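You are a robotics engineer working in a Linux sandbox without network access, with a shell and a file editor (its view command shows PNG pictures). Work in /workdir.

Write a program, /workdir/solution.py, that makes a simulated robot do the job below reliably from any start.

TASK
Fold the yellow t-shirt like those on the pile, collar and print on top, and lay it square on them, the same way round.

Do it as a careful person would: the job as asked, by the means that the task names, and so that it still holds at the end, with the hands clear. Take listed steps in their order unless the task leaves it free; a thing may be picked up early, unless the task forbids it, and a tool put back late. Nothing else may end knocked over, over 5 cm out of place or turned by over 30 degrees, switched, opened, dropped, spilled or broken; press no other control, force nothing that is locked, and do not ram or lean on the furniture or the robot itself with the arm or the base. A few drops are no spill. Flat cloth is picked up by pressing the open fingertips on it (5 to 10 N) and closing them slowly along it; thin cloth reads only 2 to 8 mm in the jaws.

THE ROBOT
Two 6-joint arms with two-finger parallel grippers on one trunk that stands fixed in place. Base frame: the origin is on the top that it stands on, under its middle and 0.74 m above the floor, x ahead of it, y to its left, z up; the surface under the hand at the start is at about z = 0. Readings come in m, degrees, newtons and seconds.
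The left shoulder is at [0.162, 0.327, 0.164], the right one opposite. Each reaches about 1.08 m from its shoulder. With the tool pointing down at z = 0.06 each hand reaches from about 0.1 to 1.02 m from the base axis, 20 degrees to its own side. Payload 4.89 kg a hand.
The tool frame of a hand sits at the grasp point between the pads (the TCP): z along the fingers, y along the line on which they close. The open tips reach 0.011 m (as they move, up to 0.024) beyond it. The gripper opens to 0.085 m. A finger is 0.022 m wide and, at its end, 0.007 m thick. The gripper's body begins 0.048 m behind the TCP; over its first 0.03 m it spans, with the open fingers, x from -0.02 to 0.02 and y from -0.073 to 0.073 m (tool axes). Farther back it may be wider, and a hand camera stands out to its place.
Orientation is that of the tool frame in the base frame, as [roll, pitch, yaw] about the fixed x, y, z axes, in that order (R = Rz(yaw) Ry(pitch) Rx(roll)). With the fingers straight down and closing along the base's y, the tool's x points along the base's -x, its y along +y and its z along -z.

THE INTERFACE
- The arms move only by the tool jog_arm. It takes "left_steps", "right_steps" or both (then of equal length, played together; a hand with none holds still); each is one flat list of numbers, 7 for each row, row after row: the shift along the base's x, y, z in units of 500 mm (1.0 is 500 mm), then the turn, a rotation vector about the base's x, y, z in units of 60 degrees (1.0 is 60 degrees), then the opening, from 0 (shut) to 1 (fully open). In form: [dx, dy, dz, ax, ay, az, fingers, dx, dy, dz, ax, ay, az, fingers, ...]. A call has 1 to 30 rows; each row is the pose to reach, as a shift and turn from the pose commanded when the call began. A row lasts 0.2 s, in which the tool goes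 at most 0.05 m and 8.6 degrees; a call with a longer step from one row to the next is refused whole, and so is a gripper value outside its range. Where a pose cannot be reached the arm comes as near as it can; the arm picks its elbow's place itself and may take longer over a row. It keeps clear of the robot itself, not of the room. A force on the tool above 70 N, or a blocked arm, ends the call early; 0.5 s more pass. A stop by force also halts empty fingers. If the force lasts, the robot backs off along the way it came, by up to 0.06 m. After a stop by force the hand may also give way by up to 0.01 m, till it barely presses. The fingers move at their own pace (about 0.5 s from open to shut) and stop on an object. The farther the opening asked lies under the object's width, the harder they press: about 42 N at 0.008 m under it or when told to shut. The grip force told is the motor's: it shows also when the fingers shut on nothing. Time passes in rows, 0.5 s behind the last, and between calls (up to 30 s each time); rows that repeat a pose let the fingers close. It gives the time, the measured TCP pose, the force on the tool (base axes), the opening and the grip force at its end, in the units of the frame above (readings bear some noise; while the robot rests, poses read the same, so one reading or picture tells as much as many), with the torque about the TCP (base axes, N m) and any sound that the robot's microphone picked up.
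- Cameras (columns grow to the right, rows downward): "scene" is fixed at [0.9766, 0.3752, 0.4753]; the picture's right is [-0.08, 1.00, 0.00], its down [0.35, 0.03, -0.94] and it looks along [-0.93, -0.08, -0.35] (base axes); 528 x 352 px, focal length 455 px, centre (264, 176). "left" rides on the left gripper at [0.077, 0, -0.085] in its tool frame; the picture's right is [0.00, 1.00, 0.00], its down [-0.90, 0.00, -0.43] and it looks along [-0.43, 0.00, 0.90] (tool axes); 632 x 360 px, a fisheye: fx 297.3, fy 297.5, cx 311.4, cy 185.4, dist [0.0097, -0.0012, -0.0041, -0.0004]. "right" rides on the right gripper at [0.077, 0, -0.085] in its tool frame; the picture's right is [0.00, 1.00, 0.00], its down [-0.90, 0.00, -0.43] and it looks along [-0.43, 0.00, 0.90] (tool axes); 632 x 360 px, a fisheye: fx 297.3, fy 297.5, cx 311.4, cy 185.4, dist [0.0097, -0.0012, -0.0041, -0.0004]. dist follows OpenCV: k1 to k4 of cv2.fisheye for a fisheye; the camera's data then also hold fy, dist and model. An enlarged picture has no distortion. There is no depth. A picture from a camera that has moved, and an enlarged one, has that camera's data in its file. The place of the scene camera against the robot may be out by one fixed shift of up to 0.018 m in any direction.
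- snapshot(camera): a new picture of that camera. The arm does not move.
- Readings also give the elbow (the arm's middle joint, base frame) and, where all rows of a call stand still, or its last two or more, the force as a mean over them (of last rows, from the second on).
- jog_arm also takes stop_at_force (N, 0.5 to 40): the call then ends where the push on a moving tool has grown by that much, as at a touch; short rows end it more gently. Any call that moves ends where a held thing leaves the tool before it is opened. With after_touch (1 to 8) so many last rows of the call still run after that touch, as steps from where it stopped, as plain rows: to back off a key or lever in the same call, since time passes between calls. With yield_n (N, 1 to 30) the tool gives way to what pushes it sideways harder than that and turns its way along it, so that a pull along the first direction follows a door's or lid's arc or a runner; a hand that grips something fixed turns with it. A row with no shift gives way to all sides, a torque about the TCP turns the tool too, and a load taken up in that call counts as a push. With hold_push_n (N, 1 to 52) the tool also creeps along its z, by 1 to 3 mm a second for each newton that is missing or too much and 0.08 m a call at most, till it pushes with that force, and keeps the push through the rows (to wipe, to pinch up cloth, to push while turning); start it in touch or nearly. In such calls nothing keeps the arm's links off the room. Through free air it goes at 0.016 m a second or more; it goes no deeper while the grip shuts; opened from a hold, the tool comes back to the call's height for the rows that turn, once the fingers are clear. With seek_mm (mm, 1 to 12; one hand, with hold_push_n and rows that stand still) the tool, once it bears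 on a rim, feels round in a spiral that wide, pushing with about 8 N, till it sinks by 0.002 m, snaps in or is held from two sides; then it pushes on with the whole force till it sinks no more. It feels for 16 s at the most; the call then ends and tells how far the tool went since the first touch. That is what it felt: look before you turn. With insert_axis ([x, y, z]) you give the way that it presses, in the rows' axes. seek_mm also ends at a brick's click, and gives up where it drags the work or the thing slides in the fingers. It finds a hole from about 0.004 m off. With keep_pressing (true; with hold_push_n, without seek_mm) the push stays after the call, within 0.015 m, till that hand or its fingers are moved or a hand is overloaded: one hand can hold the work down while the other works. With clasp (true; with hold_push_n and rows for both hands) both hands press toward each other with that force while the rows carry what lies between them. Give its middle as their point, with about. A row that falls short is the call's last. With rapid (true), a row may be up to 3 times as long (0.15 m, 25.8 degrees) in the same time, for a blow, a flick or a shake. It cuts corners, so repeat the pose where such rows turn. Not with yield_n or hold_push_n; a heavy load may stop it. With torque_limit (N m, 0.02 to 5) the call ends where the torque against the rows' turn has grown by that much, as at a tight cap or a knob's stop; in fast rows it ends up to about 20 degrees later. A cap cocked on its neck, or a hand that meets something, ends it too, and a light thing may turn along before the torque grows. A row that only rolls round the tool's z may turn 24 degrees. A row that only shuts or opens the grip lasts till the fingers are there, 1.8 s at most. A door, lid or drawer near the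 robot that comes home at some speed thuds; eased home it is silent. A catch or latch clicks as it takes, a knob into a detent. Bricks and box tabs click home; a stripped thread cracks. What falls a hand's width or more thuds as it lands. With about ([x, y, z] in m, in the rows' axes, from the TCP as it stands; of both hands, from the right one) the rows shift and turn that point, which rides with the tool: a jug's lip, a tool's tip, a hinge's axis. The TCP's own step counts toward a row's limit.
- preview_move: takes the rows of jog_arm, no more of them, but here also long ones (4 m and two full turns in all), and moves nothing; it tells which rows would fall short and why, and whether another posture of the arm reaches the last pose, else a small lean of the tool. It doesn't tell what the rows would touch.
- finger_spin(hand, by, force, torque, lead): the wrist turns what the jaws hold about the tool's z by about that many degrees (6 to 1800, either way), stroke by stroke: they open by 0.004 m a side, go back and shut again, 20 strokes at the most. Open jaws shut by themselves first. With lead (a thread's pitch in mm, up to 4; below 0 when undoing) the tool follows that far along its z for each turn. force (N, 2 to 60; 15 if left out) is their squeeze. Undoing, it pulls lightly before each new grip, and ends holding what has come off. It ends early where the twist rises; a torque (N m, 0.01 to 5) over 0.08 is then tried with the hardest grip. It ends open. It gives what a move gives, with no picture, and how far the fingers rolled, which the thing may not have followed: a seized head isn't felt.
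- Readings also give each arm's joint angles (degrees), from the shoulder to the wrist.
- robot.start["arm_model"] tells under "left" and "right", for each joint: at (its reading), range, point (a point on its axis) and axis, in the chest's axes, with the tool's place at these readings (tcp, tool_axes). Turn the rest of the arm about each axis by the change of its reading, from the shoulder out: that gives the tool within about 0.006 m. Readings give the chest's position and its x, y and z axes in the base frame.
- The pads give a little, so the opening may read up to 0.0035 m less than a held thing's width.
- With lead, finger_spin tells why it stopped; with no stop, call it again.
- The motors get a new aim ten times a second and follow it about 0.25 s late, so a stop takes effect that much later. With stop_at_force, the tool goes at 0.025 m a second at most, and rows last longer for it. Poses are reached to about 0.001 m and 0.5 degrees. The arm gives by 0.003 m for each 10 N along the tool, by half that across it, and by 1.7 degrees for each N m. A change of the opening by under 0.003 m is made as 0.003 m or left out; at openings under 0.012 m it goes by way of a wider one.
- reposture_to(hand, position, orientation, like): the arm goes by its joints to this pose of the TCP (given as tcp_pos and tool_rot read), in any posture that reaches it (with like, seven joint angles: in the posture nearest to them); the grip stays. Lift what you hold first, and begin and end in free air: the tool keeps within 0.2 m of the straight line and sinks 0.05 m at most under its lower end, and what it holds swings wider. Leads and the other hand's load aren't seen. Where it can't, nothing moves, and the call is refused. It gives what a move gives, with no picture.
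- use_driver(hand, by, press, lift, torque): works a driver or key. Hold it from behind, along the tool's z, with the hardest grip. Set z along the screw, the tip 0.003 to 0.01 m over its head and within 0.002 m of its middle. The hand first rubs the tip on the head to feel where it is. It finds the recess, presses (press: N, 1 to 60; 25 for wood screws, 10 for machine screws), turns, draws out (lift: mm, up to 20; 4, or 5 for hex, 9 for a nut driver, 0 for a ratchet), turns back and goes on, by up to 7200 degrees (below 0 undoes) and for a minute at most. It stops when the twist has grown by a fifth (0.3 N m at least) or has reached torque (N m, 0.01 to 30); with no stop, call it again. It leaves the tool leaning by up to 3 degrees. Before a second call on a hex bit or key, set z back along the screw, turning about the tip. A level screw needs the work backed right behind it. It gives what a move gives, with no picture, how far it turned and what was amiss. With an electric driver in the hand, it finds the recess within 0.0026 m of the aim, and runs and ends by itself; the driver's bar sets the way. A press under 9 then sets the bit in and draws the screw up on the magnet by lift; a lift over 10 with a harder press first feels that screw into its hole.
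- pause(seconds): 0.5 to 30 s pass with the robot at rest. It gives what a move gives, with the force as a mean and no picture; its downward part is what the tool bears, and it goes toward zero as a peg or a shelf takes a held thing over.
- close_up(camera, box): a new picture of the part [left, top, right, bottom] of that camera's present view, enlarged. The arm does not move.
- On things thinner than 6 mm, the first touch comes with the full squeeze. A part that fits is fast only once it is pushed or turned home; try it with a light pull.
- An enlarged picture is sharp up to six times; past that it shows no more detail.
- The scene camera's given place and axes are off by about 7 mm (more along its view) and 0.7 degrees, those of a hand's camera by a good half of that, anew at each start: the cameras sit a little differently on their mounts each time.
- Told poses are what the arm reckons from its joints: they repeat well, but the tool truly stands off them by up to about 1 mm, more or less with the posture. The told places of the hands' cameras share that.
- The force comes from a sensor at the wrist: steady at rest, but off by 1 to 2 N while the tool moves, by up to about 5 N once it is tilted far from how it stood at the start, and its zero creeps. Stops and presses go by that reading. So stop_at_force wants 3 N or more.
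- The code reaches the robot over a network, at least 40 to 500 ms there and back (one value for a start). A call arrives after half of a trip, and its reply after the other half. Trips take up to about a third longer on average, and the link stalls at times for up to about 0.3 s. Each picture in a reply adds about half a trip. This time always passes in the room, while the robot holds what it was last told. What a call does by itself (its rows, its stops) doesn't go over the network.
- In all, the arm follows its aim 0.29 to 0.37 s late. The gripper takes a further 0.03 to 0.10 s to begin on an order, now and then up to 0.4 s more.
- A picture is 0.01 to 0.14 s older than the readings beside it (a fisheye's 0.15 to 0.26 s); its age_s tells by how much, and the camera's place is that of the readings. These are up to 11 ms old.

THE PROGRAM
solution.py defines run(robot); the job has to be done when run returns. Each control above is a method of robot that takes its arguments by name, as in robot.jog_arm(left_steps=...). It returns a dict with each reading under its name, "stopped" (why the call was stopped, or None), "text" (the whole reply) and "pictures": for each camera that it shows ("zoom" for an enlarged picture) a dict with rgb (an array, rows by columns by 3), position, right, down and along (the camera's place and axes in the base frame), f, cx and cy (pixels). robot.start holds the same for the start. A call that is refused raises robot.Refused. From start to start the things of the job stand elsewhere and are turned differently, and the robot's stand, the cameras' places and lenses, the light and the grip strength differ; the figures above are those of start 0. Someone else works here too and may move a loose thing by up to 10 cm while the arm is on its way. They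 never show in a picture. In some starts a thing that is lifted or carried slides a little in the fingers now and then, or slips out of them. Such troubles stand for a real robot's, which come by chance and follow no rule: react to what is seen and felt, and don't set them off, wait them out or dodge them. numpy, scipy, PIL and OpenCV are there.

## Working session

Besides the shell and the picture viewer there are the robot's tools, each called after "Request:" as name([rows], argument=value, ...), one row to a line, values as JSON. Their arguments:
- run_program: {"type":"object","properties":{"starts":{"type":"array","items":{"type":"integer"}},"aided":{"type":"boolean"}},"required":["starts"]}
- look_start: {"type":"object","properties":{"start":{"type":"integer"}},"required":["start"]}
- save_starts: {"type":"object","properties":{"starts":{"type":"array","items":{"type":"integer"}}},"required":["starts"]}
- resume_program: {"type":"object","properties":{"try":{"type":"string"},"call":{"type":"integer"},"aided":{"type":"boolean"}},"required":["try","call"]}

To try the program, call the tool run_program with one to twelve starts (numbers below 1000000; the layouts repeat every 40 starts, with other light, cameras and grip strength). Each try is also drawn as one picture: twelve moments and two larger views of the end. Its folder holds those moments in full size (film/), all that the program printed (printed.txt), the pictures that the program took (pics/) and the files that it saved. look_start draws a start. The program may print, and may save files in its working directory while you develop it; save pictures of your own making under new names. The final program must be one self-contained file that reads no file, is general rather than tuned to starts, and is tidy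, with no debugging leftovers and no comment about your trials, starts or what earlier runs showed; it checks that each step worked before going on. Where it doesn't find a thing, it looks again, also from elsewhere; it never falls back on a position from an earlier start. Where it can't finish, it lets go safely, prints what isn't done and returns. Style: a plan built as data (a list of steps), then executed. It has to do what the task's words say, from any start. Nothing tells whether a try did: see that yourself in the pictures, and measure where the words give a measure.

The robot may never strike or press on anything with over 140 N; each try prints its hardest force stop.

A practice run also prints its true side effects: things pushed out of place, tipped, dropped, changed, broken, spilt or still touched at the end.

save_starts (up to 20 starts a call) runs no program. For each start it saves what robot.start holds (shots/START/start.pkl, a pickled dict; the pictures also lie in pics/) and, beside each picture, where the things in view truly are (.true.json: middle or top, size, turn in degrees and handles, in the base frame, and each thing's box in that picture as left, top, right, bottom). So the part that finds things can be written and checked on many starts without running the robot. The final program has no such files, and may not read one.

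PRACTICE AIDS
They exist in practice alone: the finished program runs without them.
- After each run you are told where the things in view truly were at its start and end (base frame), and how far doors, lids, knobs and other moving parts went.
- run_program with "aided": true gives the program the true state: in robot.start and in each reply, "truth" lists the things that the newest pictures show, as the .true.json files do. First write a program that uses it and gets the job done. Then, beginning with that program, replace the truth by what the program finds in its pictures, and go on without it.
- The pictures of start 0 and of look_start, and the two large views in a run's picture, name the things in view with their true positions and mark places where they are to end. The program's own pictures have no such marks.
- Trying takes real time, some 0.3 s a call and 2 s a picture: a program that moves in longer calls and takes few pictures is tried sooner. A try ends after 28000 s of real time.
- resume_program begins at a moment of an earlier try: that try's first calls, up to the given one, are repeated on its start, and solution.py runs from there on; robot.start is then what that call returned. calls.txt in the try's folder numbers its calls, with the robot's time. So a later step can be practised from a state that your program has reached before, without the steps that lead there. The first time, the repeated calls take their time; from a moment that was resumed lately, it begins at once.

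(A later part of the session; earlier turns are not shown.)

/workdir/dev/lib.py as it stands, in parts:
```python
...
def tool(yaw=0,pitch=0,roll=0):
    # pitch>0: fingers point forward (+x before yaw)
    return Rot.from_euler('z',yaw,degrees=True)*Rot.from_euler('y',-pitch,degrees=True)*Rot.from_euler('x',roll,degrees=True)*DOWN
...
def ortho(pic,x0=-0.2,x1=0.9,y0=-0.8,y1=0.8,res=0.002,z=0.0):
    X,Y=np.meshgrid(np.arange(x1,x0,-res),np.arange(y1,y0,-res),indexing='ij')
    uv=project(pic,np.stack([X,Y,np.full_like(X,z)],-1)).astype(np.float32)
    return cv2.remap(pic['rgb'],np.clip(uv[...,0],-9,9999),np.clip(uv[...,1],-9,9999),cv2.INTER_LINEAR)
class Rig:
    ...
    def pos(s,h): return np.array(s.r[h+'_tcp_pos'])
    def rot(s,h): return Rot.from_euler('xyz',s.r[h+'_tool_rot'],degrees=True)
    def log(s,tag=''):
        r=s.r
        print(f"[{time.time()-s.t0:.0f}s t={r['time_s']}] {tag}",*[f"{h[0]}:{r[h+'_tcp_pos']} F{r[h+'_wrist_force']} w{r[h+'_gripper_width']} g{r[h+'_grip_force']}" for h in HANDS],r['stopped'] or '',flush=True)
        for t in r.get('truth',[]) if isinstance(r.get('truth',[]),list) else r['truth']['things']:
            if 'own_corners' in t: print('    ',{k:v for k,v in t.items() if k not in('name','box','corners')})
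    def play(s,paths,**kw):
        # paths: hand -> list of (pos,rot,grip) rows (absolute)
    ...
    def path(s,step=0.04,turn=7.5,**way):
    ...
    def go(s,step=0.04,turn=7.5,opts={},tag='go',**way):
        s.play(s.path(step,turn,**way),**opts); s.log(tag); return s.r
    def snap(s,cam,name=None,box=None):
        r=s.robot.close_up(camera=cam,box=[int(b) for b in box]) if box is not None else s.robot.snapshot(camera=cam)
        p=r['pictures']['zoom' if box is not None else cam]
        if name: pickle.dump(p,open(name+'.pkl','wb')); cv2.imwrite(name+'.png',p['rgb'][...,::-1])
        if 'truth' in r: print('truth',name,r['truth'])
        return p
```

```bash
cd /workdir; ls -R runs/004_start0; cut -c1-400 runs/004_start0/printed.txt | head -40; cat runs/004_start0/calls.txt | cut -c1-200
```

```text
runs/004_start0:
a.pkl
a.png
b.pkl
b.png
c.pkl
c.png
calls.txt
d.pkl
d.png
e.pkl
e.png
f.pkl
f.png
film
film.png
g.pkl
g.png
pics
printed.txt
solution.py

runs/004_start0/film:
00_0s.png
01_0s.png
02_7s.png
03_7s.png
04_7s.png
05_7s.png
06_18s.png
07_18s.png
08_18s.png
09_18s.png
10_18s.png
11_18s.png

runs/004_start0/pics:
000_left.json
000_left.png
000_right.json
000_right.png
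000_scene.json
000_scene.png
002_left.json
002_left.png
003_right.json
003_right.png
004_zoom.json
004_zoom.png
005_zoom.json
005_zoom.png
008_left.json
008_left.png
009_right.json
009_right.png
010_zoom.json
010_zoom.png
/workdir/runs/004_start0 dict_keys(['stopped', 'text', 'time_s', 'left_tcp_pos', 'left_tool_rot', 'left_wrist_force', 'left_moment', 'left_gripper_width', 'left_grip_force', 'left_joint angles', 'left_elbow', 'right_tcp_pos', 'right_tool_rot', 'right_wrist_force', 'right_moment', 'right_gripper_width', 'right_grip_force', 'right_joint angles', 'right_elbow', 'chest position', 'chest axes', 'truth'
[2s t=2.8] go l:[0.3599, 0.4398, 0.4195] F[-0.1, 1.0, 1.9] w0.0853 g0.1 r:[0.2996, -0.1996, 0.5999] F[0.4, 0.5, -0.7] w0.0853 g0.0 
     {'centre': [0.287, 0.199, 0.026], 'top_z': 0.073, 'own_corners': [[0.268, 0.201, 0.001], [0.316, 0.155, 0.001], [0.347, 0.127, 0.005], [0.203, 0.252, 0.001]], 'lies_open': 0.24, 'neck': [0.319, 0.089, 0.001]}
time_s: 2.8
left_tcp_pos: [0.3599, 0.4398, 0.4195]
left_tool_rot: [179.7, -25.1, 179.9]
left_wrist_force: [-0.1, 1.0, 1.9]
left_moment: [-0.12, -0.12, 0.06]
left_gripper_width: 0.0853
left_grip_force: 0.1
left_joint angles: [-22.1, -12.3, 0.0, 87.6, 51.9, 99.5, -20.2]
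left_elbow: [-0.0209, 0.3789, 0.579]
right_tcp_pos: [0.2996, -0.1996, 0.5999]
right_tool_rot: [179.7, -24.7, -179.7]
right_wrist_force: [0.4, 0.5, -0.7]
right_moment: [-0.03, 0.09, 0.05]
right_gripper_width: 0.0853
right_grip_force: 0.0
right_joint angles: [13.5, 1.2, 0.0, 45.0, 22.1, 84.2, 12.0]
right_elbow: [0.0668, -0.411, 0.589]
left joints allow a turn about the tool's z of: [150.0, -190.0]
right joints allow a turn about the tool's z of: [160.0, -180.0]
chest position: [-0.0, -0.0002, 0.1639]
chest axes: [[1.0, 0.0, 0.0], [0.0, 1.0, 0.0], [0.0, 0.0, 1.0]] dict_keys(['stopped', 'text', 'time_s', 'left_tcp_pos', 'left_tool_rot', 'left_wrist_force', 'left_moment', 'left_gripper_width', 'left_grip_force', 'left_joint angles', 'left_elbow', 'right_tcp_pos', 'right_tool_rot', 'right_wrist_force', 'right_moment', 'right_gripper_width', 'right_grip_force', 'right_joint angles', 'right_elbow', 
truth a [{'name': 'yellow painting t-shirt', 'centre': [0.287, 0.199, 0.026], 'corners': [[0.166, 0.26, 0.007], [0.284, 0.085, 0.008], [0.404, 0.196, 0.005], [0.325, 0.292, 0.031]], 'top_z': 0.073, 'own_corners': [[0.268, 0.201, 0.001], [0.316, 0.155, 0.001], [0.347, 0.127, 0.005], [0.203, 0.252, 0.001]], 'lies_open': 0.24, 'neck': [0.319, 0.089, 0.001]}, {'name': 'folded yellow t-shirt', 'centre'
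truth b [{'name': 'yellow painting t-shirt', 'centre': [0.287, 0.199, 0.026], 'corners': [[0.166, 0.26, 0.007], [0.284, 0.085, 0.008], [0.404, 0.196, 0.005], [0.325, 0.292, 0.031]], 'top_z': 0.073, 'own_corners': [[0.268, 0.201, 0.001], [0.316, 0.155, 0.001], [0.347, 0.127, 0.005], [0.203, 0.252, 0.001]], 'lies_open': 0.24, 'neck': [0.319, 0.089, 0.001]}, {'name': 'folded yellow t-shirt', 'centre'
[6s t=2.8]  l:[0.3599, 0.4398, 0.4195] F[-0.1, 1.0, 1.9] w0.0853 g0.1 r:[0.2996, -0.1996, 0.5999] F[0.4, 0.5, -0.7] w0.0853 g0.0 
     {'centre': [0.287, 0.199, 0.026], 'top_z': 0.073, 'own_corners': [[0.268, 0.201, 0.001], [0.316, 0.155, 0.001], [0.347, 0.127, 0.005], [0.203, 0.252, 0.001]], 'lies_open': 0.24, 'neck': [0.319, 0.089, 0.001]}
truth c [{'name': 'yellow painting t-shirt', 'centre': [0.287, 0.199, 0.026], 'corners': [[0.166, 0.26, 0.007], [0.284, 0.085, 0.008], [0.404, 0.196, 0.005], [0.325, 0.292, 0.031]], 'top_z': 0.073, 'own_corners': [[0.268, 0.201, 0.001], [0.316, 0.155, 0.001], [0.347, 0.127, 0.005], [0.203, 0.252, 0.001]], 'lies_open': 0.24, 'neck': [0.319, 0.089, 0.001]}, {'name': 'folded yellow t-shirt', 'centre'
[8s t=2.8]  l:[0.3599, 0.4398, 0.4195] F[-0.1, 1.0, 1.9] w0.0853 g0.1 r:[0.2996, -0.1996, 0.5999] F[0.4, 0.5, -0.7] w0.0853 g0.0 
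     {'centre': [0.287, 0.199, 0.026], 'top_z': 0.073, 'own_corners': [[0.268, 0.201, 0.001], [0.316, 0.155, 0.001], [0.347, 0.127, 0.005], [0.203, 0.252, 0.001]], 'lies_open': 0.24, 'neck': [0.319, 0.089, 0.001]}
truth d [{'name': 'yellow painting t-shirt', 'centre': [0.287, 0.199, 0.026], 'corners': [[0.166, 0.26, 0.007], [0.284, 0.085, 0.008], [0.404, 0.196, 0.005], [0.325, 0.292, 0.031]], 'top_z': 0.073, 'own_corners': [[0.268, 0.201, 0.001], [0.316, 0.155, 0.001], [0.347, 0.127, 0.005], [0.203, 0.252, 0.001]], 'lies_open': 0.24, 'neck': [0.319, 0.089, 0.001]}, {'name': 'folded yellow t-shirt', 'centre'
[9s t=2.8]  l:[0.3599, 0.4398, 0.4195] F[-0.1, 1.0, 1.9] w0.0853 g0.1 r:[0.2996, -0.1996, 0.5999] F[0.4, 0.5, -0.7] w0.0853 g0.0 
     {'centre': [0.287, 0.199, 0.026], 'top_z': 0.073, 'own_corners': [[0.268, 0.201, 0.001], [0.316, 0.155, 0.001], [0.347, 0.127, 0.005], [0.203, 0.252, 0.001]], 'lies_open': 0.24, 'neck': [0.319, 0.089, 0.001]}
[13s t=6.5] go l:[0.3033, 0.3094, 0.6816] F[0.0, 0.7, 2.4] w0.0853 g0.1 r:[0.3002, -0.4001, 0.5997] F[0.6, 0.7, -0.4] w0.0853 g0.1 
     {'centre': [0.287, 0.199, 0.026], 'top_z': 0.073, 'own_corners': [[0.268, 0.201, 0.001], [0.316, 0.155, 0.001], [0.347, 0.127, 0.005], [0.203, 0.252, 0.001]], 'lies_open': 0.24, 'neck': [0.319, 0.089, 0.001]}
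truth e [{'name': 'yellow painting t-shirt', 'centre': [0.287, 0.199, 0.026], 'corners': [[0.166, 0.26, 0.007], [0.284, 0.085, 0.008], [0.404, 0.196, 0.005], [0.325, 0.292, 0.031]], 'top_z': 0.073, 'own_corners': [[0.268, 0.201, 0.001], [0.316, 0.155, 0.001], [0.347, 0.127, 0.005], [0.203, 0.252, 0.001]], 'lies_open': 0.24, 'neck': [0.319, 0.089, 0.001]}]
truth f [{'name': 'yellow painting t-shirt', 'centre': [0.287, 0.199, 0.026], 'corners': [[0.166, 0.26, 0.007], [0.284, 0.085, 0.008], [0.404, 0.196, 0.005], [0.325, 0.292, 0.031]], 'top_z': 0.073, 'own_corners': [[0.268, 0.201, 0.001], [0.316, 0.155, 0.001], [0.347, 0.127, 0.005], [0.203, 0.252, 0.001]], 'lies_open': 0.24, 'neck': [0.319, 0.089, 0.001]}]
[17s t=6.5]  l:[0.3033, 0.3094, 0.6816] F[0.0, 0.7, 2.4] w0.0853 g0.1 r:[0.3002, -0.4001, 0.5997] F[0.6, 0.7, -0.4] w0.0853 g0.1 
     {'centre': [0.287, 0.199, 0.026], 'top_z': 0.073, 'own_corners': [[0.268, 0.201, 0.001], [0.316, 0.155, 0.001], [0.347, 0.127, 0.005], [0.203, 0.252, 0.001]], 'lies_open': 0.24, 'neck': [0.319, 0.089, 0.001]}
1 2.8 s jog_arm
2 2.9 s snapshot
3 3.1 s snapshot
4 3.4 s close_up
5 3.6 s close_up
6 6.5 s jog_arm
7 6.7 s snapshot
8 6.9 s snapshot
9 7.1 s close_up
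10 17.9 s pause
```

View /workdir/runs/004_start0/film.png

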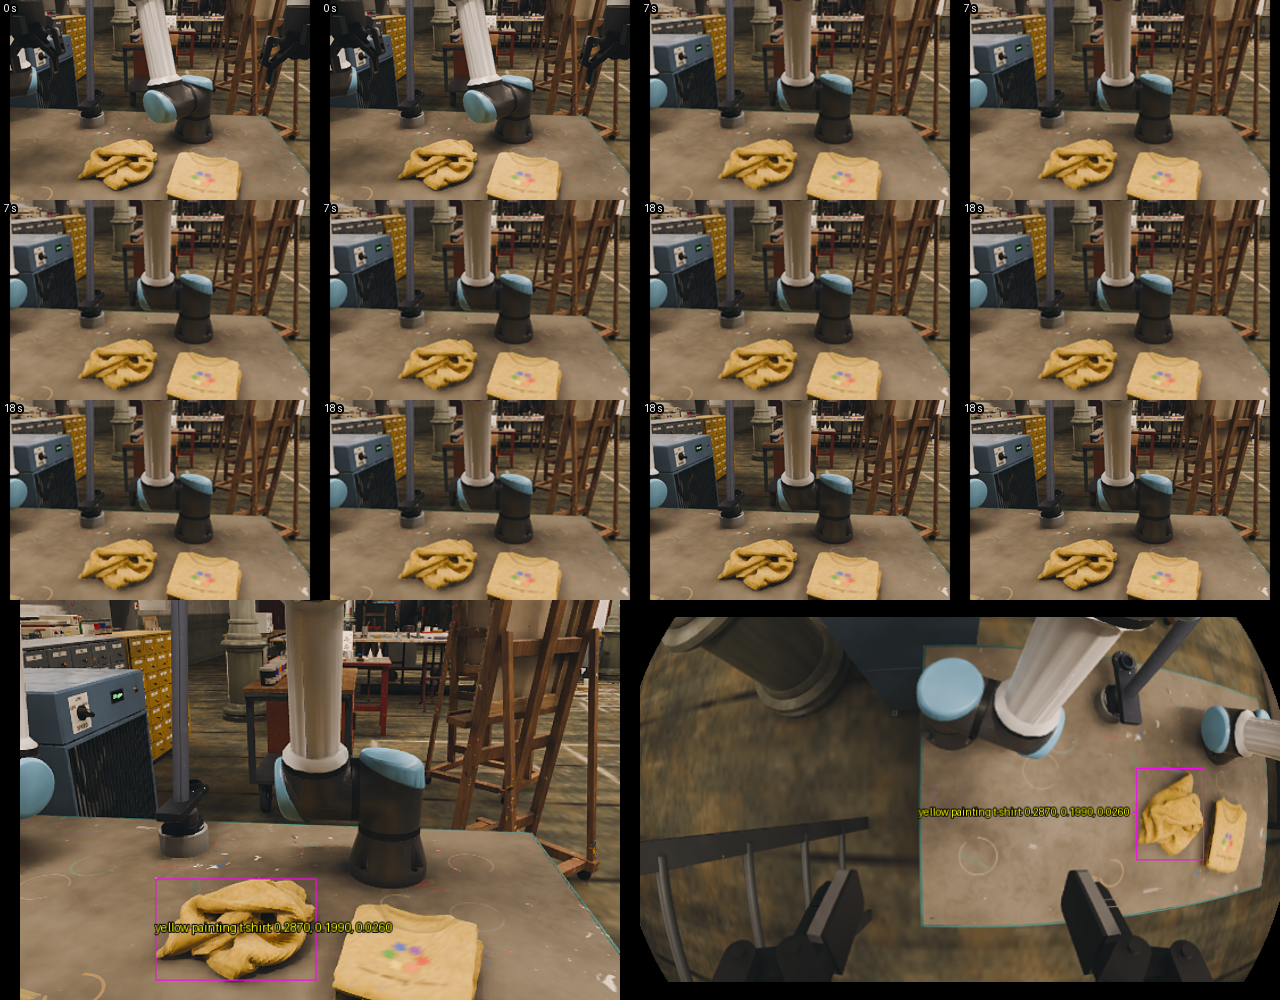

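```bash
cd /workdir; python3 -c "
import sys; sys.path.insert(0,'dev')
from lib import *
R='runs/004_start0/'
L=lambda n: pickle.load(open(R+n+'.pkl','rb'))
for n in 'cdg': print({k:(v.shape if k=='rgb' else v) for k,v in L(n).items()})
cv2.imwrite('dev/v.png',np.hstack([L('c')['rgb'],L('d')['rgb']])[...,::-1])
cv2.imwrite('dev/v2.png',np.hstack([ortho(L('e'),-0.4,0.9,-0.7,0.95,0.0025),ortho(L('f'),-0.4,0.9,-0.7,0.95,0.0025)])[...,::-1])
"
```

```text
{'position': array([0.3264, 0.4392, 0.5294]), 'right': array([0.0015, 1.    , 0.002 ]), 'down': array([ 1.    , -0.0015,  0.0053]), 'along': array([ 0.0053,  0.002 , -1.    ]), 'f': 866.2, 'cx': 324.1, 'cy': 267.0, 'age_s': 0.227, 'rgb': (632, 632, 3)}
{'position': array([0.3264, 0.4392, 0.5293]), 'right': array([0.0015, 1.    , 0.0019]), 'down': array([ 1.    , -0.0015,  0.0053]), 'along': array([ 0.0054,  0.0019, -1.    ]), 'f': 653.1, 'cx': 714.7, 'cy': 394.0, 'age_s': 0.244, 'rgb': (632, 632, 3)}
{'position': array([0.9766, 0.3752, 0.4753]), 'right': array([-0.0836,  0.9965,  0.    ]), 'down': array([ 0.3519,  0.0295, -0.9356]), 'along': array([-0.9323, -0.0782, -0.3531]), 'f': 1430.4, 'cx': 25.1, 'cy': -201.1, 'age_s': 0.095, 'rgb': (352, 528, 3)}
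```

View /workdir/dev/v.png

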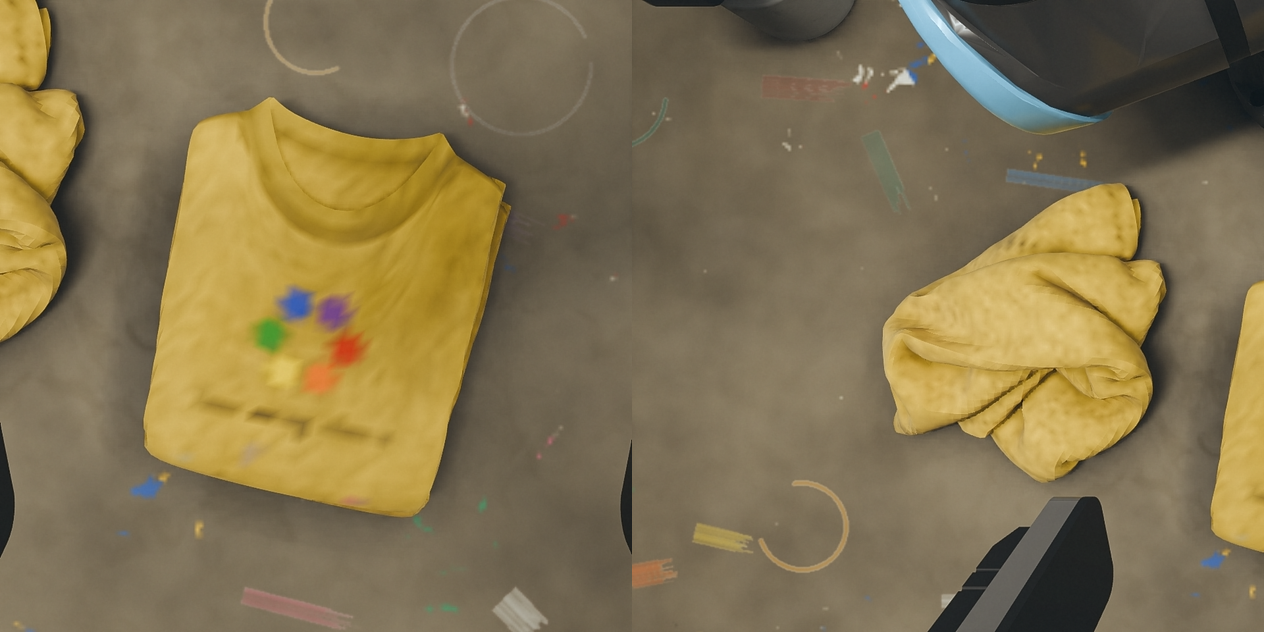

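View /workdir/dev/v2.png

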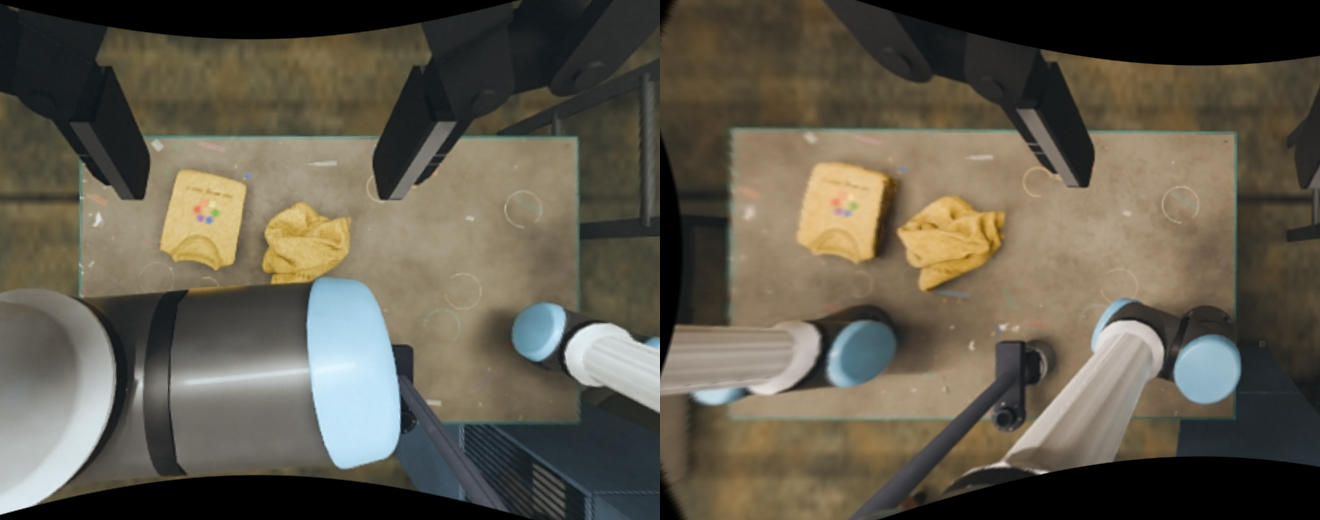

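```bash
cd /workdir; python3 - <<'E'
import re
s=open('dev/lib.py').read()
s=s.replace("""        if 'truth' in r: print('truth',name,r['truth'])\n""","""        for t in r.get('truth',[]):
            if 'own_corners' in t: print('   ',name,t['own_corners'],t['lies_open'],'neck',t['neck'],'top',t['top_z'])\n""")
s=s.replace("""        for t in r.get('truth',[]) if isinstance(r.get('truth',[]),list) else r['truth']['things']:
            if 'own_corners' in t: print('    ',{k:v for k,v in t.items() if k not in('name','box','corners')})\n""","")
s+='''
    def pinch(s,force=7,z=0.012,wide=0.6,above=0.09,**at):
        # at: hand -> (x,y,rot)
        s.go(**{h:[([a[0],a[1],above],a[2],wide)] for h,a in at.items()},tag='above')
        s.go(**{h:[([a[0],a[1],0.035],)] for h,a in at.items()},tag='low')
        for h,a in at.items():
            s.go(**{h:[([a[0],a[1],0.0],)]},opts=dict(stop_at_force=4),tag='touch')
        s.play({h:[(s.pos(h),s.rot(h),g) for g in list(np.linspace(wide,0,8))+[0,0]] for h in at},hold_push_n=force); s.log('shut')
def look_at(target,eye,yaw=None):
    # tool pose whose camera at eye looks at target, level
    d=np.array(target,float)-eye; d/=np.linalg.norm(d)
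    yaw=np.degrees(np.arctan2(d[1],d[0])) if yaw is None else yaw
    el=np.degrees(np.arctan2(d@[np.cos(np.radians(yaw)),np.sin(np.radians(yaw)),0],-d[2]))
    R=tool(yaw,el-25.5)
    return np.array(eye)-R.apply([0.077,0,-0.085]),R
'''
open('dev/lib.py','w').write(s)
E
cat > dev/mont.py <<'E'
import sys,cv2,numpy as np,glob,os
# usage: mont.py dir cols width names...
d,cols,w=sys.argv[1],int(sys.argv[2]),int(sys.argv[3]); ims=[]
names=[]
for n in sys.argv[4:]:
    names+=sorted(glob.glob(os.path.join(d,n+'.png'))+glob.glob(os.path.join(d,n+'.jpg')))
for n in names:
    im=cv2.imread(n); im=cv2.resize(im,(w,int(im.shape[0]*w/im.shape[1])),interpolation=cv2.INTER_AREA)
    cv2.putText(im,os.path.basename(n)[:-4] if d!='runs' else n[5:-4],(3,14),0,0.45,(0,255,255),1); ims.append(im)
rows=[]
for i in range(0,len(ims),cols):
    r=ims[i:i+cols]; h=max(x.shape[0] for x in r)
    r=[np.pad(x,((0,h-x.shape[0]),(0,0),(0,0))) for x in r]+[np.zeros((h,w,3),np.uint8)]*(cols-len(r)); rows.append(np.hstack(r))
cv2.imwrite('/workdir/dev/v.png',np.vstack(rows))
E
cat > solution.py <<'E'
import sys,os; sys.path.insert(0,'/workdir/dev')
from lib import *
def run(robot):
    g=Rig(robot)
    g.go(right=[([0.35,0.11,0.15],tool(0))],left=[([0.4,0.55,0.35],)])
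    g.pinch(right=(0.33,0.105,tool(0)))
    g.snap('right','a0')
    g.go(right=[([0.33,0.105,0.2],)]); g.snap('scene','a1')
    g.go(right=[([0.38,-0.05,0.62],)],left=[look_at([0.38,-0.05,0.33],[0.38,0.5,0.45])]); g.snap('scene','a2'); g.snap('left','a3')
    g.r=robot.pause(seconds=2); g.log(); g.snap('left','a4'); g.snap('right','a5')
    g.go(right=[(None,tool(90))]); g.snap('left','a6');g.snap('scene','a7')
E
```

```text
(no output)
```

Request:
run_program(starts=[0], aided=true)

```text
start 0: the program ran to its end; ended at 28 s after 17 calls; force stops 0; side effects: cs shirt is still touched; picture: runs/005_start0/film.png
truly, at the start (base frame, m): yellow painting t-shirt middle [0.287, 0.199, 0.026], its own corners (two of the hem, then the upper outer ends) [[0.268, 0.201, 0.001], [0.316, 0.155, 0.001], [0.347, 0.127, 0.005], [0.203, 0.252, 0.001]], the middle of its top edge [0.319, 0.089, 0.001], 24% lying open; folded yellow t-shirt middle [0.354, 0.438, 0.031], turned 78.0 degrees; folded yellow t-shirt middle [0.358, 0.449, 0.01], turned 75.0 degrees
truly, at the end (base frame, m): yellow painting t-shirt middle [0.372, -0.079, 0.454], its own corners (two of the hem, then the upper outer ends) [[0.327, -0.098, 0.25], [0.365, -0.117, 0.266], [0.427, -0.066, 0.459], [0.426, -0.115, 0.403]], the middle of its top edge [0.382, -0.057, 0.591], 11% lying open; folded yellow t-shirt middle [0.354, 0.438, 0.031], turned 78.0 degrees
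s t=2.0] go l:[0.3999, 0.5499, 0.3497] F[-0.6, -0.1, 0.2] w0.0853 g0.1 r:[0.3501, 0.1102, 0.1499] F[0.4, 0.0, 0.0] w0.0853 g0.1 
[3s t=3.2] above l:[0.3999, 0.5501, 0.3496] F[-0.2, 0.1, 0.1] w0.0853 g0.1 r:[0.3295, 0.1046, 0.0901] F[0.3, 0.2, 0.2] w0.0508 g0.1 
[6s t=4.4] low l:[0.3999, 0.55, 0.3497] F[-0.2, 0.1, 0.1] w0.0853 g0.0 r:[0.3306, 0.1053, 0.0349] F[0.2, 0.1, 0.7] w0.0508 g0.4 
[14s t=5.9] touch l:[0.3999, 0.55, 0.3497] F[-0.2, 0.1, 0.1] w0.0853 g0.1 r:[0.3305, 0.1057, 0.0265] F[0.3, -0.3, 3.1] w0.0508 g0.5 stopped in row 1 (right hand): the force on the tool changed by as much as was asked; the commanded pose now lies on the row's line, as far along as the tool got
[70s t=14.7] shut l:[0.3999, 0.5501, 0.3497] F[-0.2, 0.1, 0.1] w0.0853 g0.1 r:[0.3306, 0.1057, 0.0276] F[-0.6, 0.8, 6.0] w0.0072 g4.7 
    a0 [[0.269, 0.198, 0.001], [0.318, 0.15, 0.001], [0.348, 0.116, 0.001], [0.203, 0.252, 0.001]] 0.24 neck [0.322, 0.102, 0.001] top 0.066
[86s t=16.7] go l:[0.3999, 0.55, 0.3496] F[-0.3, 0.0, 0.0] w0.0853 g0.1 r:[0.3295, 0.1048, 0.1976] F[-0.2, 0.3, -0.6] w0.0043 g42.1 
    a1 [[0.277, 0.171, 0.001], [0.341, 0.139, 0.001], [0.304, 0.071, 0.035], [0.226, 0.131, 0.001]] 0.2 neck [0.321, 0.103, 0.17] top 0.211
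[109s t=20.6] go l:[0.38, 0.386, 0.4595] F[1.5, 0.4, 3.5] w0.0853 g0.1 r:[0.38, -0.0505, 0.62] F[0.0, 0.0, -0.8] w0.0043 g41.8 
    a2 [[0.328, -0.005, 0.253], [0.314, -0.04, 0.269], [0.364, -0.098, 0.461], [0.316, -0.096, 0.407]] 0.11 neck [0.372, -0.053, 0.592] top 0.632
    a3 [[0.326, 0.003, 0.254], [0.31, -0.034, 0.269], [0.362, -0.096, 0.461], [0.315, -0.093, 0.406]] 0.11 neck [0.372, -0.052, 0.592] top 0.632
[129s t=23.7]  l:[0.3801, 0.3861, 0.4593] F[1.6, 0.6, 3.6] w0.0853 g0.1 r:[0.3802, -0.0504, 0.62] F[0.0, 0.4, -0.5] w0.0043 g41.7 
    a4 [[0.324, -0.002, 0.253], [0.311, -0.038, 0.269], [0.363, -0.097, 0.461], [0.316, -0.096, 0.407]] 0.11 neck [0.372, -0.052, 0.592] top 0.632
    a5 [[0.324, -0.002, 0.253], [0.311, -0.038, 0.269], [0.363, -0.097, 0.461], [0.316, -0.096, 0.407]] 0.11 neck [0.372, -0.052, 0.592] top 0.632
[154s t=27.4] go l:[0.38, 0.3861, 0.4593] F[1.7, 0.7, 3.7] w0.0853 g0.2 r:[0.3804, -0.0503, 0.6196] F[0.2, 0.1, -0.6] w0.0043 g41.7 
    a6 [[0.339, -0.107, 0.249], [0.375, -0.118, 0.265], [0.429, -0.063, 0.46], [0.432, -0.113, 0.404]] 0.11 neck [0.382, -0.057, 0.591] top 0.631
    a7 [[0.33, -0.1, 0.25], [0.367, -0.118, 0.266], [0.427, -0.066, 0.459], [0.427, -0.115, 0.403]] 0.11 neck [0.382, -0.057, 0.591] top 0.631
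```

```bash
cd /workdir; python3 dev/mont.py runs/005_start0 3 560 a0 a1 a2 a4 a5 a6
```

```text
(no output)
```

View /workdir/dev/v.png

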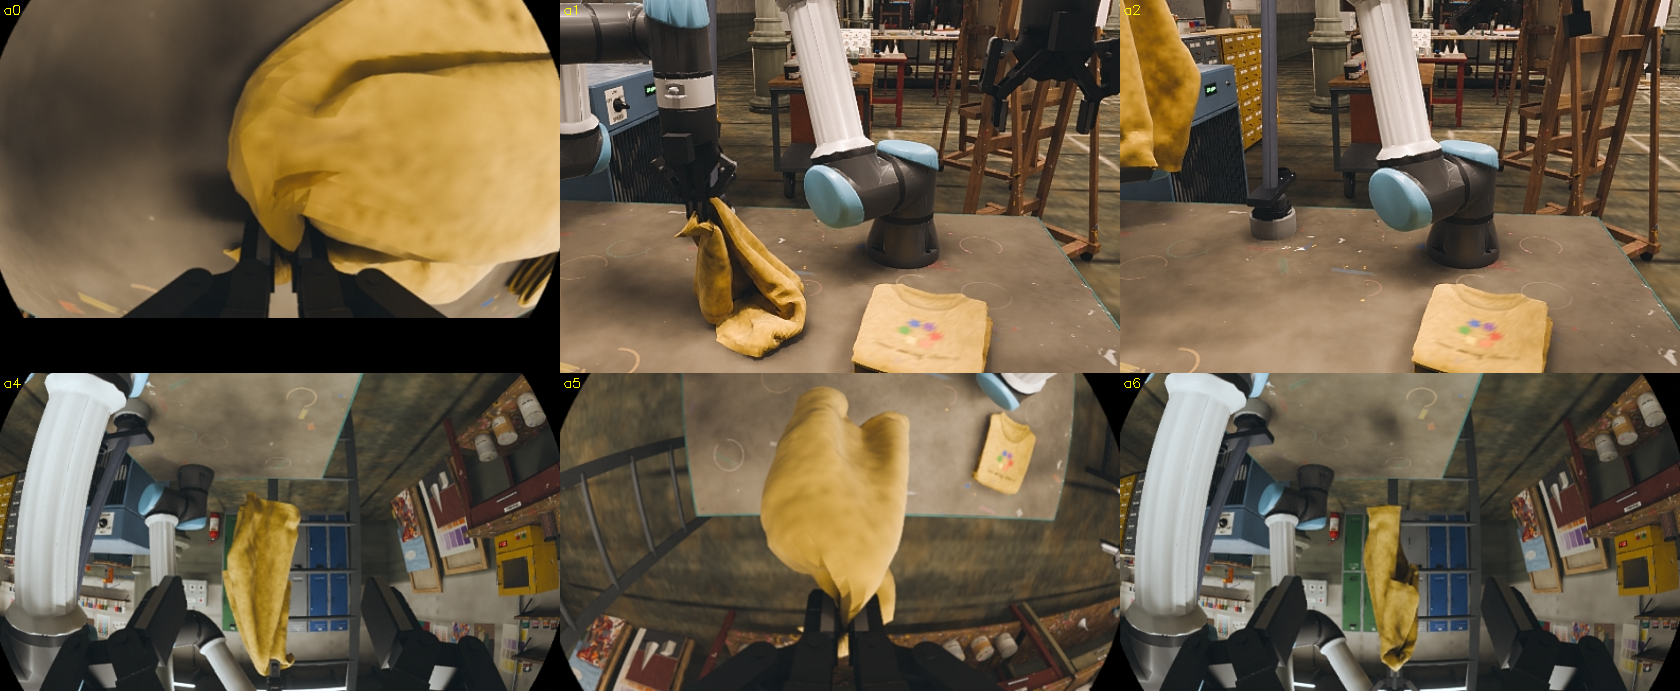

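```bash
cd /workdir; cat >> dev/lib.py <<'E'
def reach(g): return 0.011+0.013*(1-g**2.2)
def qpinch(s,wide=0.4,dz=0.0,above=0.08,n=4,**at):
    s.go(step=0.05,**{h:[([a[0],a[1],above],a[2],wide),([a[0],a[1],0.045],),([a[0],a[1],reach(wide)+dz+0.004],),([a[0],a[1],reach(wide)+dz],),(None,)] for h,a in at.items()},tag='down')
    s.play({h:[(np.array([a[0]+0.0003*(i%2),a[1],reach(g)+dz]),a[2],g) for i,g in enumerate(list(np.linspace(wide,0,n+1))[1:]+[0])] for h,a in at.items()}); s.log('shut')
E
cat > solution.py <<'E'
import sys,os; sys.path.insert(0,'/workdir/dev')
from lib import *
def run(robot):
    k=int(os.getcwd().split('start')[-1])//40
    print(time.time())
    g=Rig(robot)
    x,y,yaw=[(0.18,0.255,60),(0.235,0.278,30),(0.38,0.205,0),(0.345,0.095,-40)][k]
    g.go(step=0.05,right=[([x,y,0.2],tool(yaw))],left=[([0.45,0.65,0.4],)])
    qpinch(g,right=(x,y,tool(yaw)))
    g.go(right=[([x,y,0.2],),([0.38,-0.05,0.64],tool(0))],left=[(None,),look_at([0.38,-0.05,0.33],[0.38,0.5,0.45])]); p=g.snap('left','a1')
    g.snap('left','a2',[210,40,410,340])
    g.go(right=[(None,tool(90))]); g.snap('left','a3',[210,40,410,340])
    print(time.time())
E
```

```text
(no output)
```

Request:
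run_program(starts=[0,40,80,120], aided=true)

```text
start 0: the program crashed; ended at 4 s after 3 calls; force stops 0; side effects: none; picture: runs/006_start0/film.png
truly, at the start (base frame, m): yellow painting t-shirt middle [0.287, 0.199, 0.026], its own corners (two of the hem, then the upper outer ends) [[0.268, 0.201, 0.001], [0.316, 0.155, 0.001], [0.347, 0.127, 0.005], [0.203, 0.252, 0.001]], the middle of its top edge [0.319, 0.089, 0.001], 24% lying open; folded yellow t-shirt middle [0.354, 0.438, 0.031], turned 78.0 degrees; folded yellow t-shirt middle [0.358, 0.449, 0.01], turned 75.0 degrees
truly, at the end (base frame, m): yellow painting t-shirt middle [0.287, 0.199, 0.026], its own corners (two of the hem, then the upper outer ends) [[0.268, 0.201, 0.001], [0.316, 0.155, 0.001], [0.347, 0.127, 0.005], [0.203, 0.252, 0.001]], the middle of its top edge [0.319, 0.089, 0.001], 24% lying open; folded yellow t-shirt middle [0.354, 0.438, 0.031], turned 78.0 degrees; folded yellow t-shirt middle [0.358, 0.449, 0.01], turned 75.0 degrees
1798394051.7717836
[2s t=2.4] go l:[0.4404, 0.64, 0.3816] F[0.5, -0.7, -0.5] w0.0853 g0.1 r:[0.2314, 0.197, 0.2323] F[0.4, 0.0, -0.3] w0.0853 g0.1 
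[2s t=3.4] down l:[0.4404, 0.6398, 0.3816] F[0.4, -0.6, -0.3] w0.0853 g0.0 r:[0.2309, 0.1981, 0.2283] F[0.2, 0.1, 0.0] w0.0719 g0.1 
Traceback (most recent call last):
  File "solution.py", line 9, in run
    qpinch(g,right=(x,y,tool(yaw)))
    ~~~~~~^^^^^^^^^^^^^^^^^^^^^^^^^
  File "/workdir/dev/lib.py", line 86, in qpinch
    s.play({h:[(np.array([a[0]+0.0003*(i%2),a[1],reach(g)+dz]),a[2],g) for i,g in enumerate(list(np.linspace(wide,0,n+1))[1:]+[0])] for h,a in at.items()}); s.log('shut')
    ~~~~~~^^^^^^^^^^^^^^^^^^^^^^^^^^^^^^^^^^^^^^^^^^^^^^^^^^^^^^^^^^^^^^^^^^^^^^^^^^^^^^^^^^^^^^^^^^^^^^^^^^^^^^^^^^^^^^^^^^^^^^^^^^^^^^^^^^^^^^^^^^^^^^^^^
  File "/workdir/dev/lib.py", line 41, in play
    s.r=s.robot.jog_arm(**args,**kw)
        ~~~~~~~~~~~~~~~^^^^^^^^^^^^^
Refused: row 1 steps farther than a row can; nothing moved

start 40: the program crashed; ended at 4 s after 3 calls; force stops 0; side effects: none; picture: runs/006_start40/film.png
truly, at the start (base frame, m): yellow painting t-shirt middle [0.287, 0.199, 0.026], its own corners (two of the hem, then the upper outer ends) [[0.268, 0.201, 0.001], [0.316, 0.155, 0.001], [0.347, 0.127, 0.005], [0.203, 0.252, 0.001]], the middle of its top edge [0.319, 0.089, 0.001], 24% lying open; folded yellow t-shirt middle [0.354, 0.438, 0.031], turned 78.0 degrees; folded yellow t-shirt middle [0.358, 0.449, 0.01], turned 75.0 degrees
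truly, at the end (base frame, m): yellow painting t-shirt middle [0.287, 0.199, 0.026], its own corners (two of the hem, then the upper outer ends) [[0.268, 0.201, 0.001], [0.316, 0.155, 0.001], [0.347, 0.127, 0.005], [0.203, 0.252, 0.001]], the middle of its top edge [0.319, 0.089, 0.001], 24% lying open; folded yellow t-shirt middle [0.354, 0.438, 0.031], turned 78.0 degrees; folded yellow t-shirt middle [0.358, 0.449, 0.01], turned 75.0 degrees
1798394050.6321073
[1s t=2.0] go l:[0.4531, 0.6506, 0.3931] F[0.1, 0.1, 0.0] w0.0851 g0.1 r:[0.2643, 0.2322, 0.2238] F[0.3, -0.2, -0.4] w0.0851 g0.1 
[2s t=3.7] down l:[0.4533, 0.6506, 0.3931] F[0.3, -0.2, -0.2] w0.0851 g0.0 r:[0.2644, 0.2324, 0.2237] F[-0.1, -0.1, -0.3] w0.0719 g0.1 
Traceback (most recent call last):
  File "solution.py", line 9, in run
    qpinch(g,right=(x,y,tool(yaw)))
    ~~~~~~^^^^^^^^^^^^^^^^^^^^^^^^^
  File "/workdir/dev/lib.py", line 86, in qpinch
    s.play({h:[(np.array([a[0]+0.0003*(i%2),a[1],reach(g)+dz]),a[2],g) for i,g in enumerate(list(np.linspace(wide,0,n+1))[1:]+[0])] for h,a in at.items()}); s.log('shut')
    ~~~~~~^^^^^^^^^^^^^^^^^^^^^^^^^^^^^^^^^^^^^^^^^^^^^^^^^^^^^^^^^^^^^^^^^^^^^^^^^^^^^^^^^^^^^^^^^^^^^^^^^^^^^^^^^^^^^^^^^^^^^^^^^^^^^^^^^^^^^^^^^^^^^^^^^
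  File "/workdir/dev/lib.py", line 41, in play
    s.r=s.robot.jog_arm(**args,**kw)
        ~~~~~~~~~~~~~~~^^^^^^^^^^^^^
Refused: row 1 steps farther than a row can; nothing moved

start 80: the program ran to its end; ended at 15 s after 8 calls; force stops 0; side effects: cs shirt is still touched; picture: runs/006_start80/film.png
truly, at the start (base frame, m): yellow painting t-shirt middle [0.287, 0.199, 0.026], its own corners (two of the hem, then the upper outer ends) [[0.268, 0.201, 0.001], [0.316, 0.155, 0.001], [0.347, 0.127, 0.005], [0.203, 0.252, 0.001]], the middle of its top edge [0.319, 0.089, 0.001], 24% lying open; folded yellow t-shirt middle [0.354, 0.438, 0.031], turned 78.0 degrees; folded yellow t-shirt middle [0.358, 0.449, 0.01], turned 75.0 degrees
truly, at the end (base frame, m): yellow painting t-shirt middle [0.376, -0.079, 0.402], its own corners (two of the hem, then the upper outer ends) [[0.445, -0.088, 0.484], [0.431, -0.084, 0.546], [0.403, -0.146, 0.281], [0.369, -0.021, 0.214]], the middle of its top edge [0.399, -0.104, 0.242], 12% lying open; folded yellow t-shirt middle [0.354, 0.438, 0.031], turned 78.0 degrees
1798394049.7210226
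[1s t=2.0] go l:[0.4499, 0.6501, 0.3995] F[0.2, 0.0, 0.2] w0.0853 g0.0 r:[0.3795, 0.2051, 0.1998] F[0.9, -0.2, -0.3] w0.0853 g0.0 
[6s t=4.2] down l:[0.4498, 0.6498, 0.3996] F[-0.2, 0.1, 0.0] w0.0853 g0.1 r:[0.3805, 0.2063, 0.0269] F[-1.7, 0.3, 10.8] w0.0353 g1.5 
[14s t=6.3] shut l:[0.4497, 0.6497, 0.3997] F[-0.3, -0.1, 0.3] w0.0853 g0.0 r:[0.3812, 0.2062, 0.0286] F[-0.6, 2.0, 19.1] w0.0068 g13.5 
[39s t=11.0] go l:[0.3804, 0.3858, 0.4591] F[-0.5, 0.3, -2.2] w0.0853 g0.0 r:[0.3785, -0.0529, 0.6308] F[0.9, -0.6, -0.8] w0.0047 g21.9 
    a1 [[0.343, -0.116, 0.487], [0.355, -0.104, 0.547], [0.286, -0.079, 0.283], [0.409, -0.037, 0.217]] 0.11 neck [0.325, -0.069, 0.246] top 0.623
    a2 [[0.344, -0.115, 0.486], [0.355, -0.103, 0.546], [0.285, -0.066, 0.283], [0.409, -0.023, 0.218]] 0.13 neck [0.325, -0.061, 0.245] top 0.623
[55s t=14.8] go l:[0.3804, 0.3861, 0.459] F[-0.4, -0.1, -2.1] w0.0853 g0.1 r:[0.3791, -0.0524, 0.6308] F[-0.1, -0.6, -0.8] w0.0047 g22.0 
    a3 [[0.445, -0.088, 0.484], [0.431, -0.084, 0.546], [0.407, -0.145, 0.281], [0.368, -0.022, 0.213]] 0.12 neck [0.403, -0.102, 0.242] top 0.623
1798394106.9790132

start 120: the program ran to its end; ended at 17 s after 8 calls; force stops 0; side effects: cs shirt is still touched; picture: runs/006_start120/film.png
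truly, at the start (base frame, m): yellow painting t-shirt middle [0.287, 0.199, 0.026], its own corners (two of the hem, then the upper outer ends) [[0.268, 0.201, 0.001], [0.316, 0.155, 0.001], [0.347, 0.127, 0.005], [0.203, 0.252, 0.001]], the middle of its top edge [0.319, 0.089, 0.001], 24% lying open; folded yellow t-shirt middle [0.354, 0.438, 0.031], turned 78.0 degrees; folded yellow t-shirt middle [0.358, 0.449, 0.01], turned 75.0 degrees
truly, at the end (base frame, m): yellow painting t-shirt middle [0.38, -0.081, 0.413], its own corners (two of the hem, then the upper outer ends) [[0.383, -0.126, 0.196], [0.392, -0.095, 0.222], [0.376, -0.028, 0.409], [0.443, -0.043, 0.365]], the middle of its top edge [0.391, -0.05, 0.602], 12% lying open; folded yellow t-shirt middle [0.354, 0.438, 0.031], turned 78.0 degrees
1798394049.1318662
[1s t=2.0] go l:[0.4503, 0.6501, 0.4] F[-0.4, -0.2, -0.3] w0.0853 g0.1 r:[0.3449, 0.0949, 0.1997] F[-0.1, 0.0, 0.0] w0.0853 g0.2 
[7s t=4.3] down l:[0.4502, 0.65, 0.4001] F[-0.2, -0.4, -0.4] w0.0853 g0.1 r:[0.3457, 0.096, 0.0259] F[-0.6, 1.6, 9.0] w0.0351 g1.4 
[18s t=7.0] shut l:[0.4502, 0.6499, 0.4001] F[-0.4, -0.1, -0.5] w0.0853 g0.0 r:[0.3461, 0.0958, 0.0271] F[1.2, 2.8, 14.1] w0.0036 g27.7 
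[35s t=11.7] go l:[0.3795, 0.386, 0.459] F[-1.2, 0.2, -0.5] w0.0853 g0.1 r:[0.3783, -0.0515, 0.6343] F[-0.1, -0.1, -1.4] w0.0031 g27.3 
    a1 [[0.317, -0.039, 0.203], [0.345, -0.055, 0.226], [0.399, -0.048, 0.409], [0.379, -0.115, 0.367]] 0.12 neck [0.378, -0.065, 0.603] top 0.623
    a2 [[0.311, -0.042, 0.203], [0.338, -0.058, 0.226], [0.399, -0.05, 0.408], [0.375, -0.119, 0.367]] 0.11 neck [0.378, -0.065, 0.603] top 0.623
[50s t=16.1] go l:[0.3796, 0.3863, 0.4589] F[-1.2, 0.4, -0.6] w0.0853 g0.1 r:[0.3782, -0.0514, 0.6333] F[-0.3, -0.2, -1.0] w0.0031 g28.4 
    a3 [[0.393, -0.126, 0.196], [0.399, -0.094, 0.222], [0.377, -0.029, 0.409], [0.442, -0.039, 0.366]] 0.12 neck [0.391, -0.049, 0.602] top 0.623
1798394100.9535747
```

```bash
cd /workdir; python3 dev/mont.py runs 4 420 006_start80/a2 006_start80/a3 006_start120/a2 006_start120/a3 006_start0/film/11* 006_start40/film/11* 006_start80/film/04* 006_start80/film/07*; cat runs/006_start0/calls.txt
```

```text
1 2.4 s jog_arm
2 3.4 s jog_arm
```

View /workdir/dev/v.png

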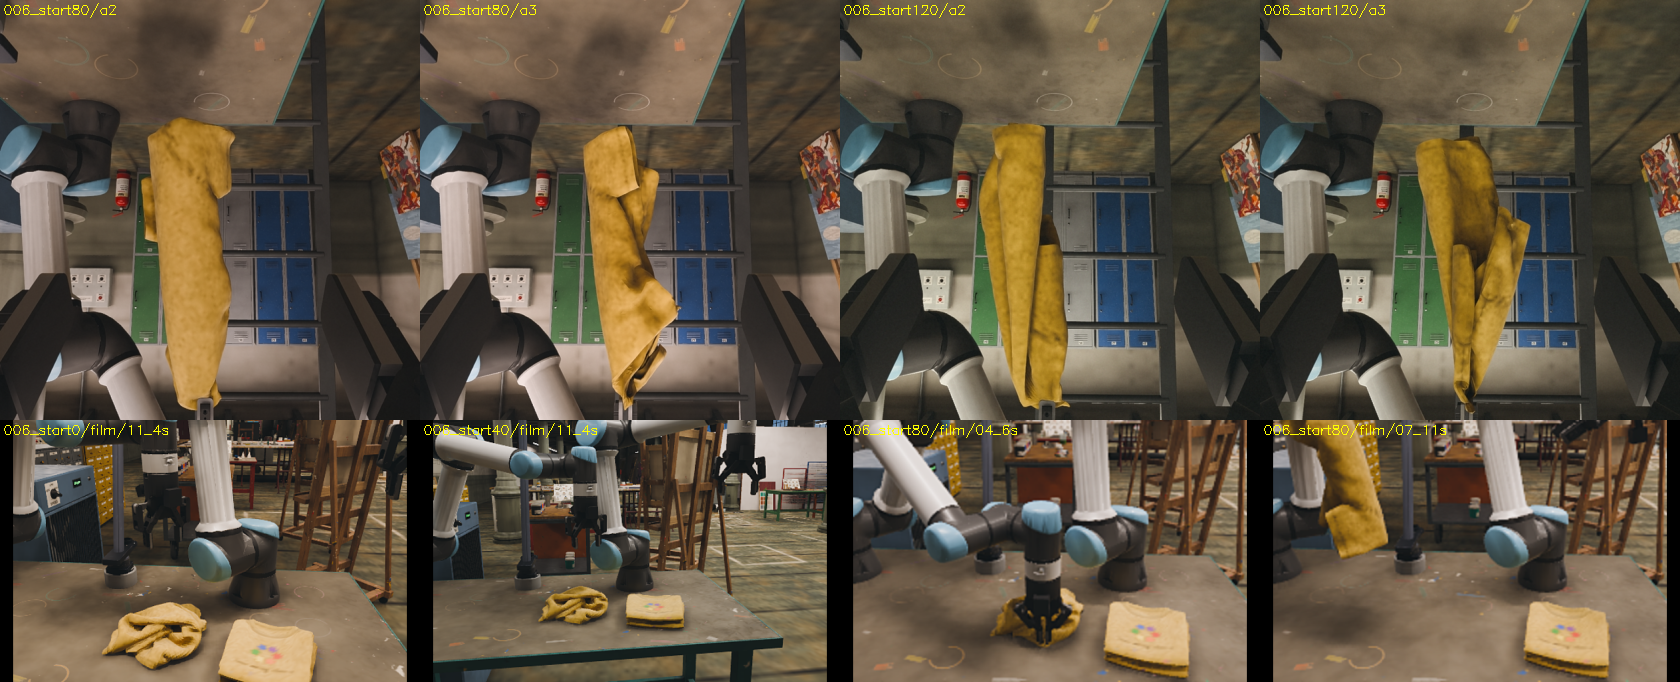

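```bash
cd /workdir; cat > solution.py <<'E'
import sys,os; sys.path.insert(0,'/workdir/dev')
from lib import *
def run(robot):
    g=Rig(robot); g.log=lambda *a:None
    g.go(step=0.05,left=[([0.40,0.27,0.58],tool(0,-20))],right=[([0.40,-0.27,0.58],tool(0,-20))])
    g.snap('left','l'); g.snap('right','r')
    open('log.txt','w').write(g.r['text'])
    if os.getcwd().endswith('start0'):
        p=g.path(0.05,8,right=[([0.18,0.255,0.2],tool(60))])['right']; P0,R0=g.pos('right'),g.rot('right')
        r=robot.preview_move(right_steps=[float(v) for P,R,gr in p for v in list((P-P0)/0.5)+list(np.degrees((R*R0.inv()).as_rotvec())/60)+[gr]])
        print(r)
        g.go(step=0.05,right=[([0.18,0.255,0.2],tool(60))]); print(g.r['text'],g.r['stopped'])
        g.go(step=0.05,right=[([0.12,0.3,0.2],tool(60))]); print(g.r['text'],g.r['stopped'])
E
```

```text
(no output)
```

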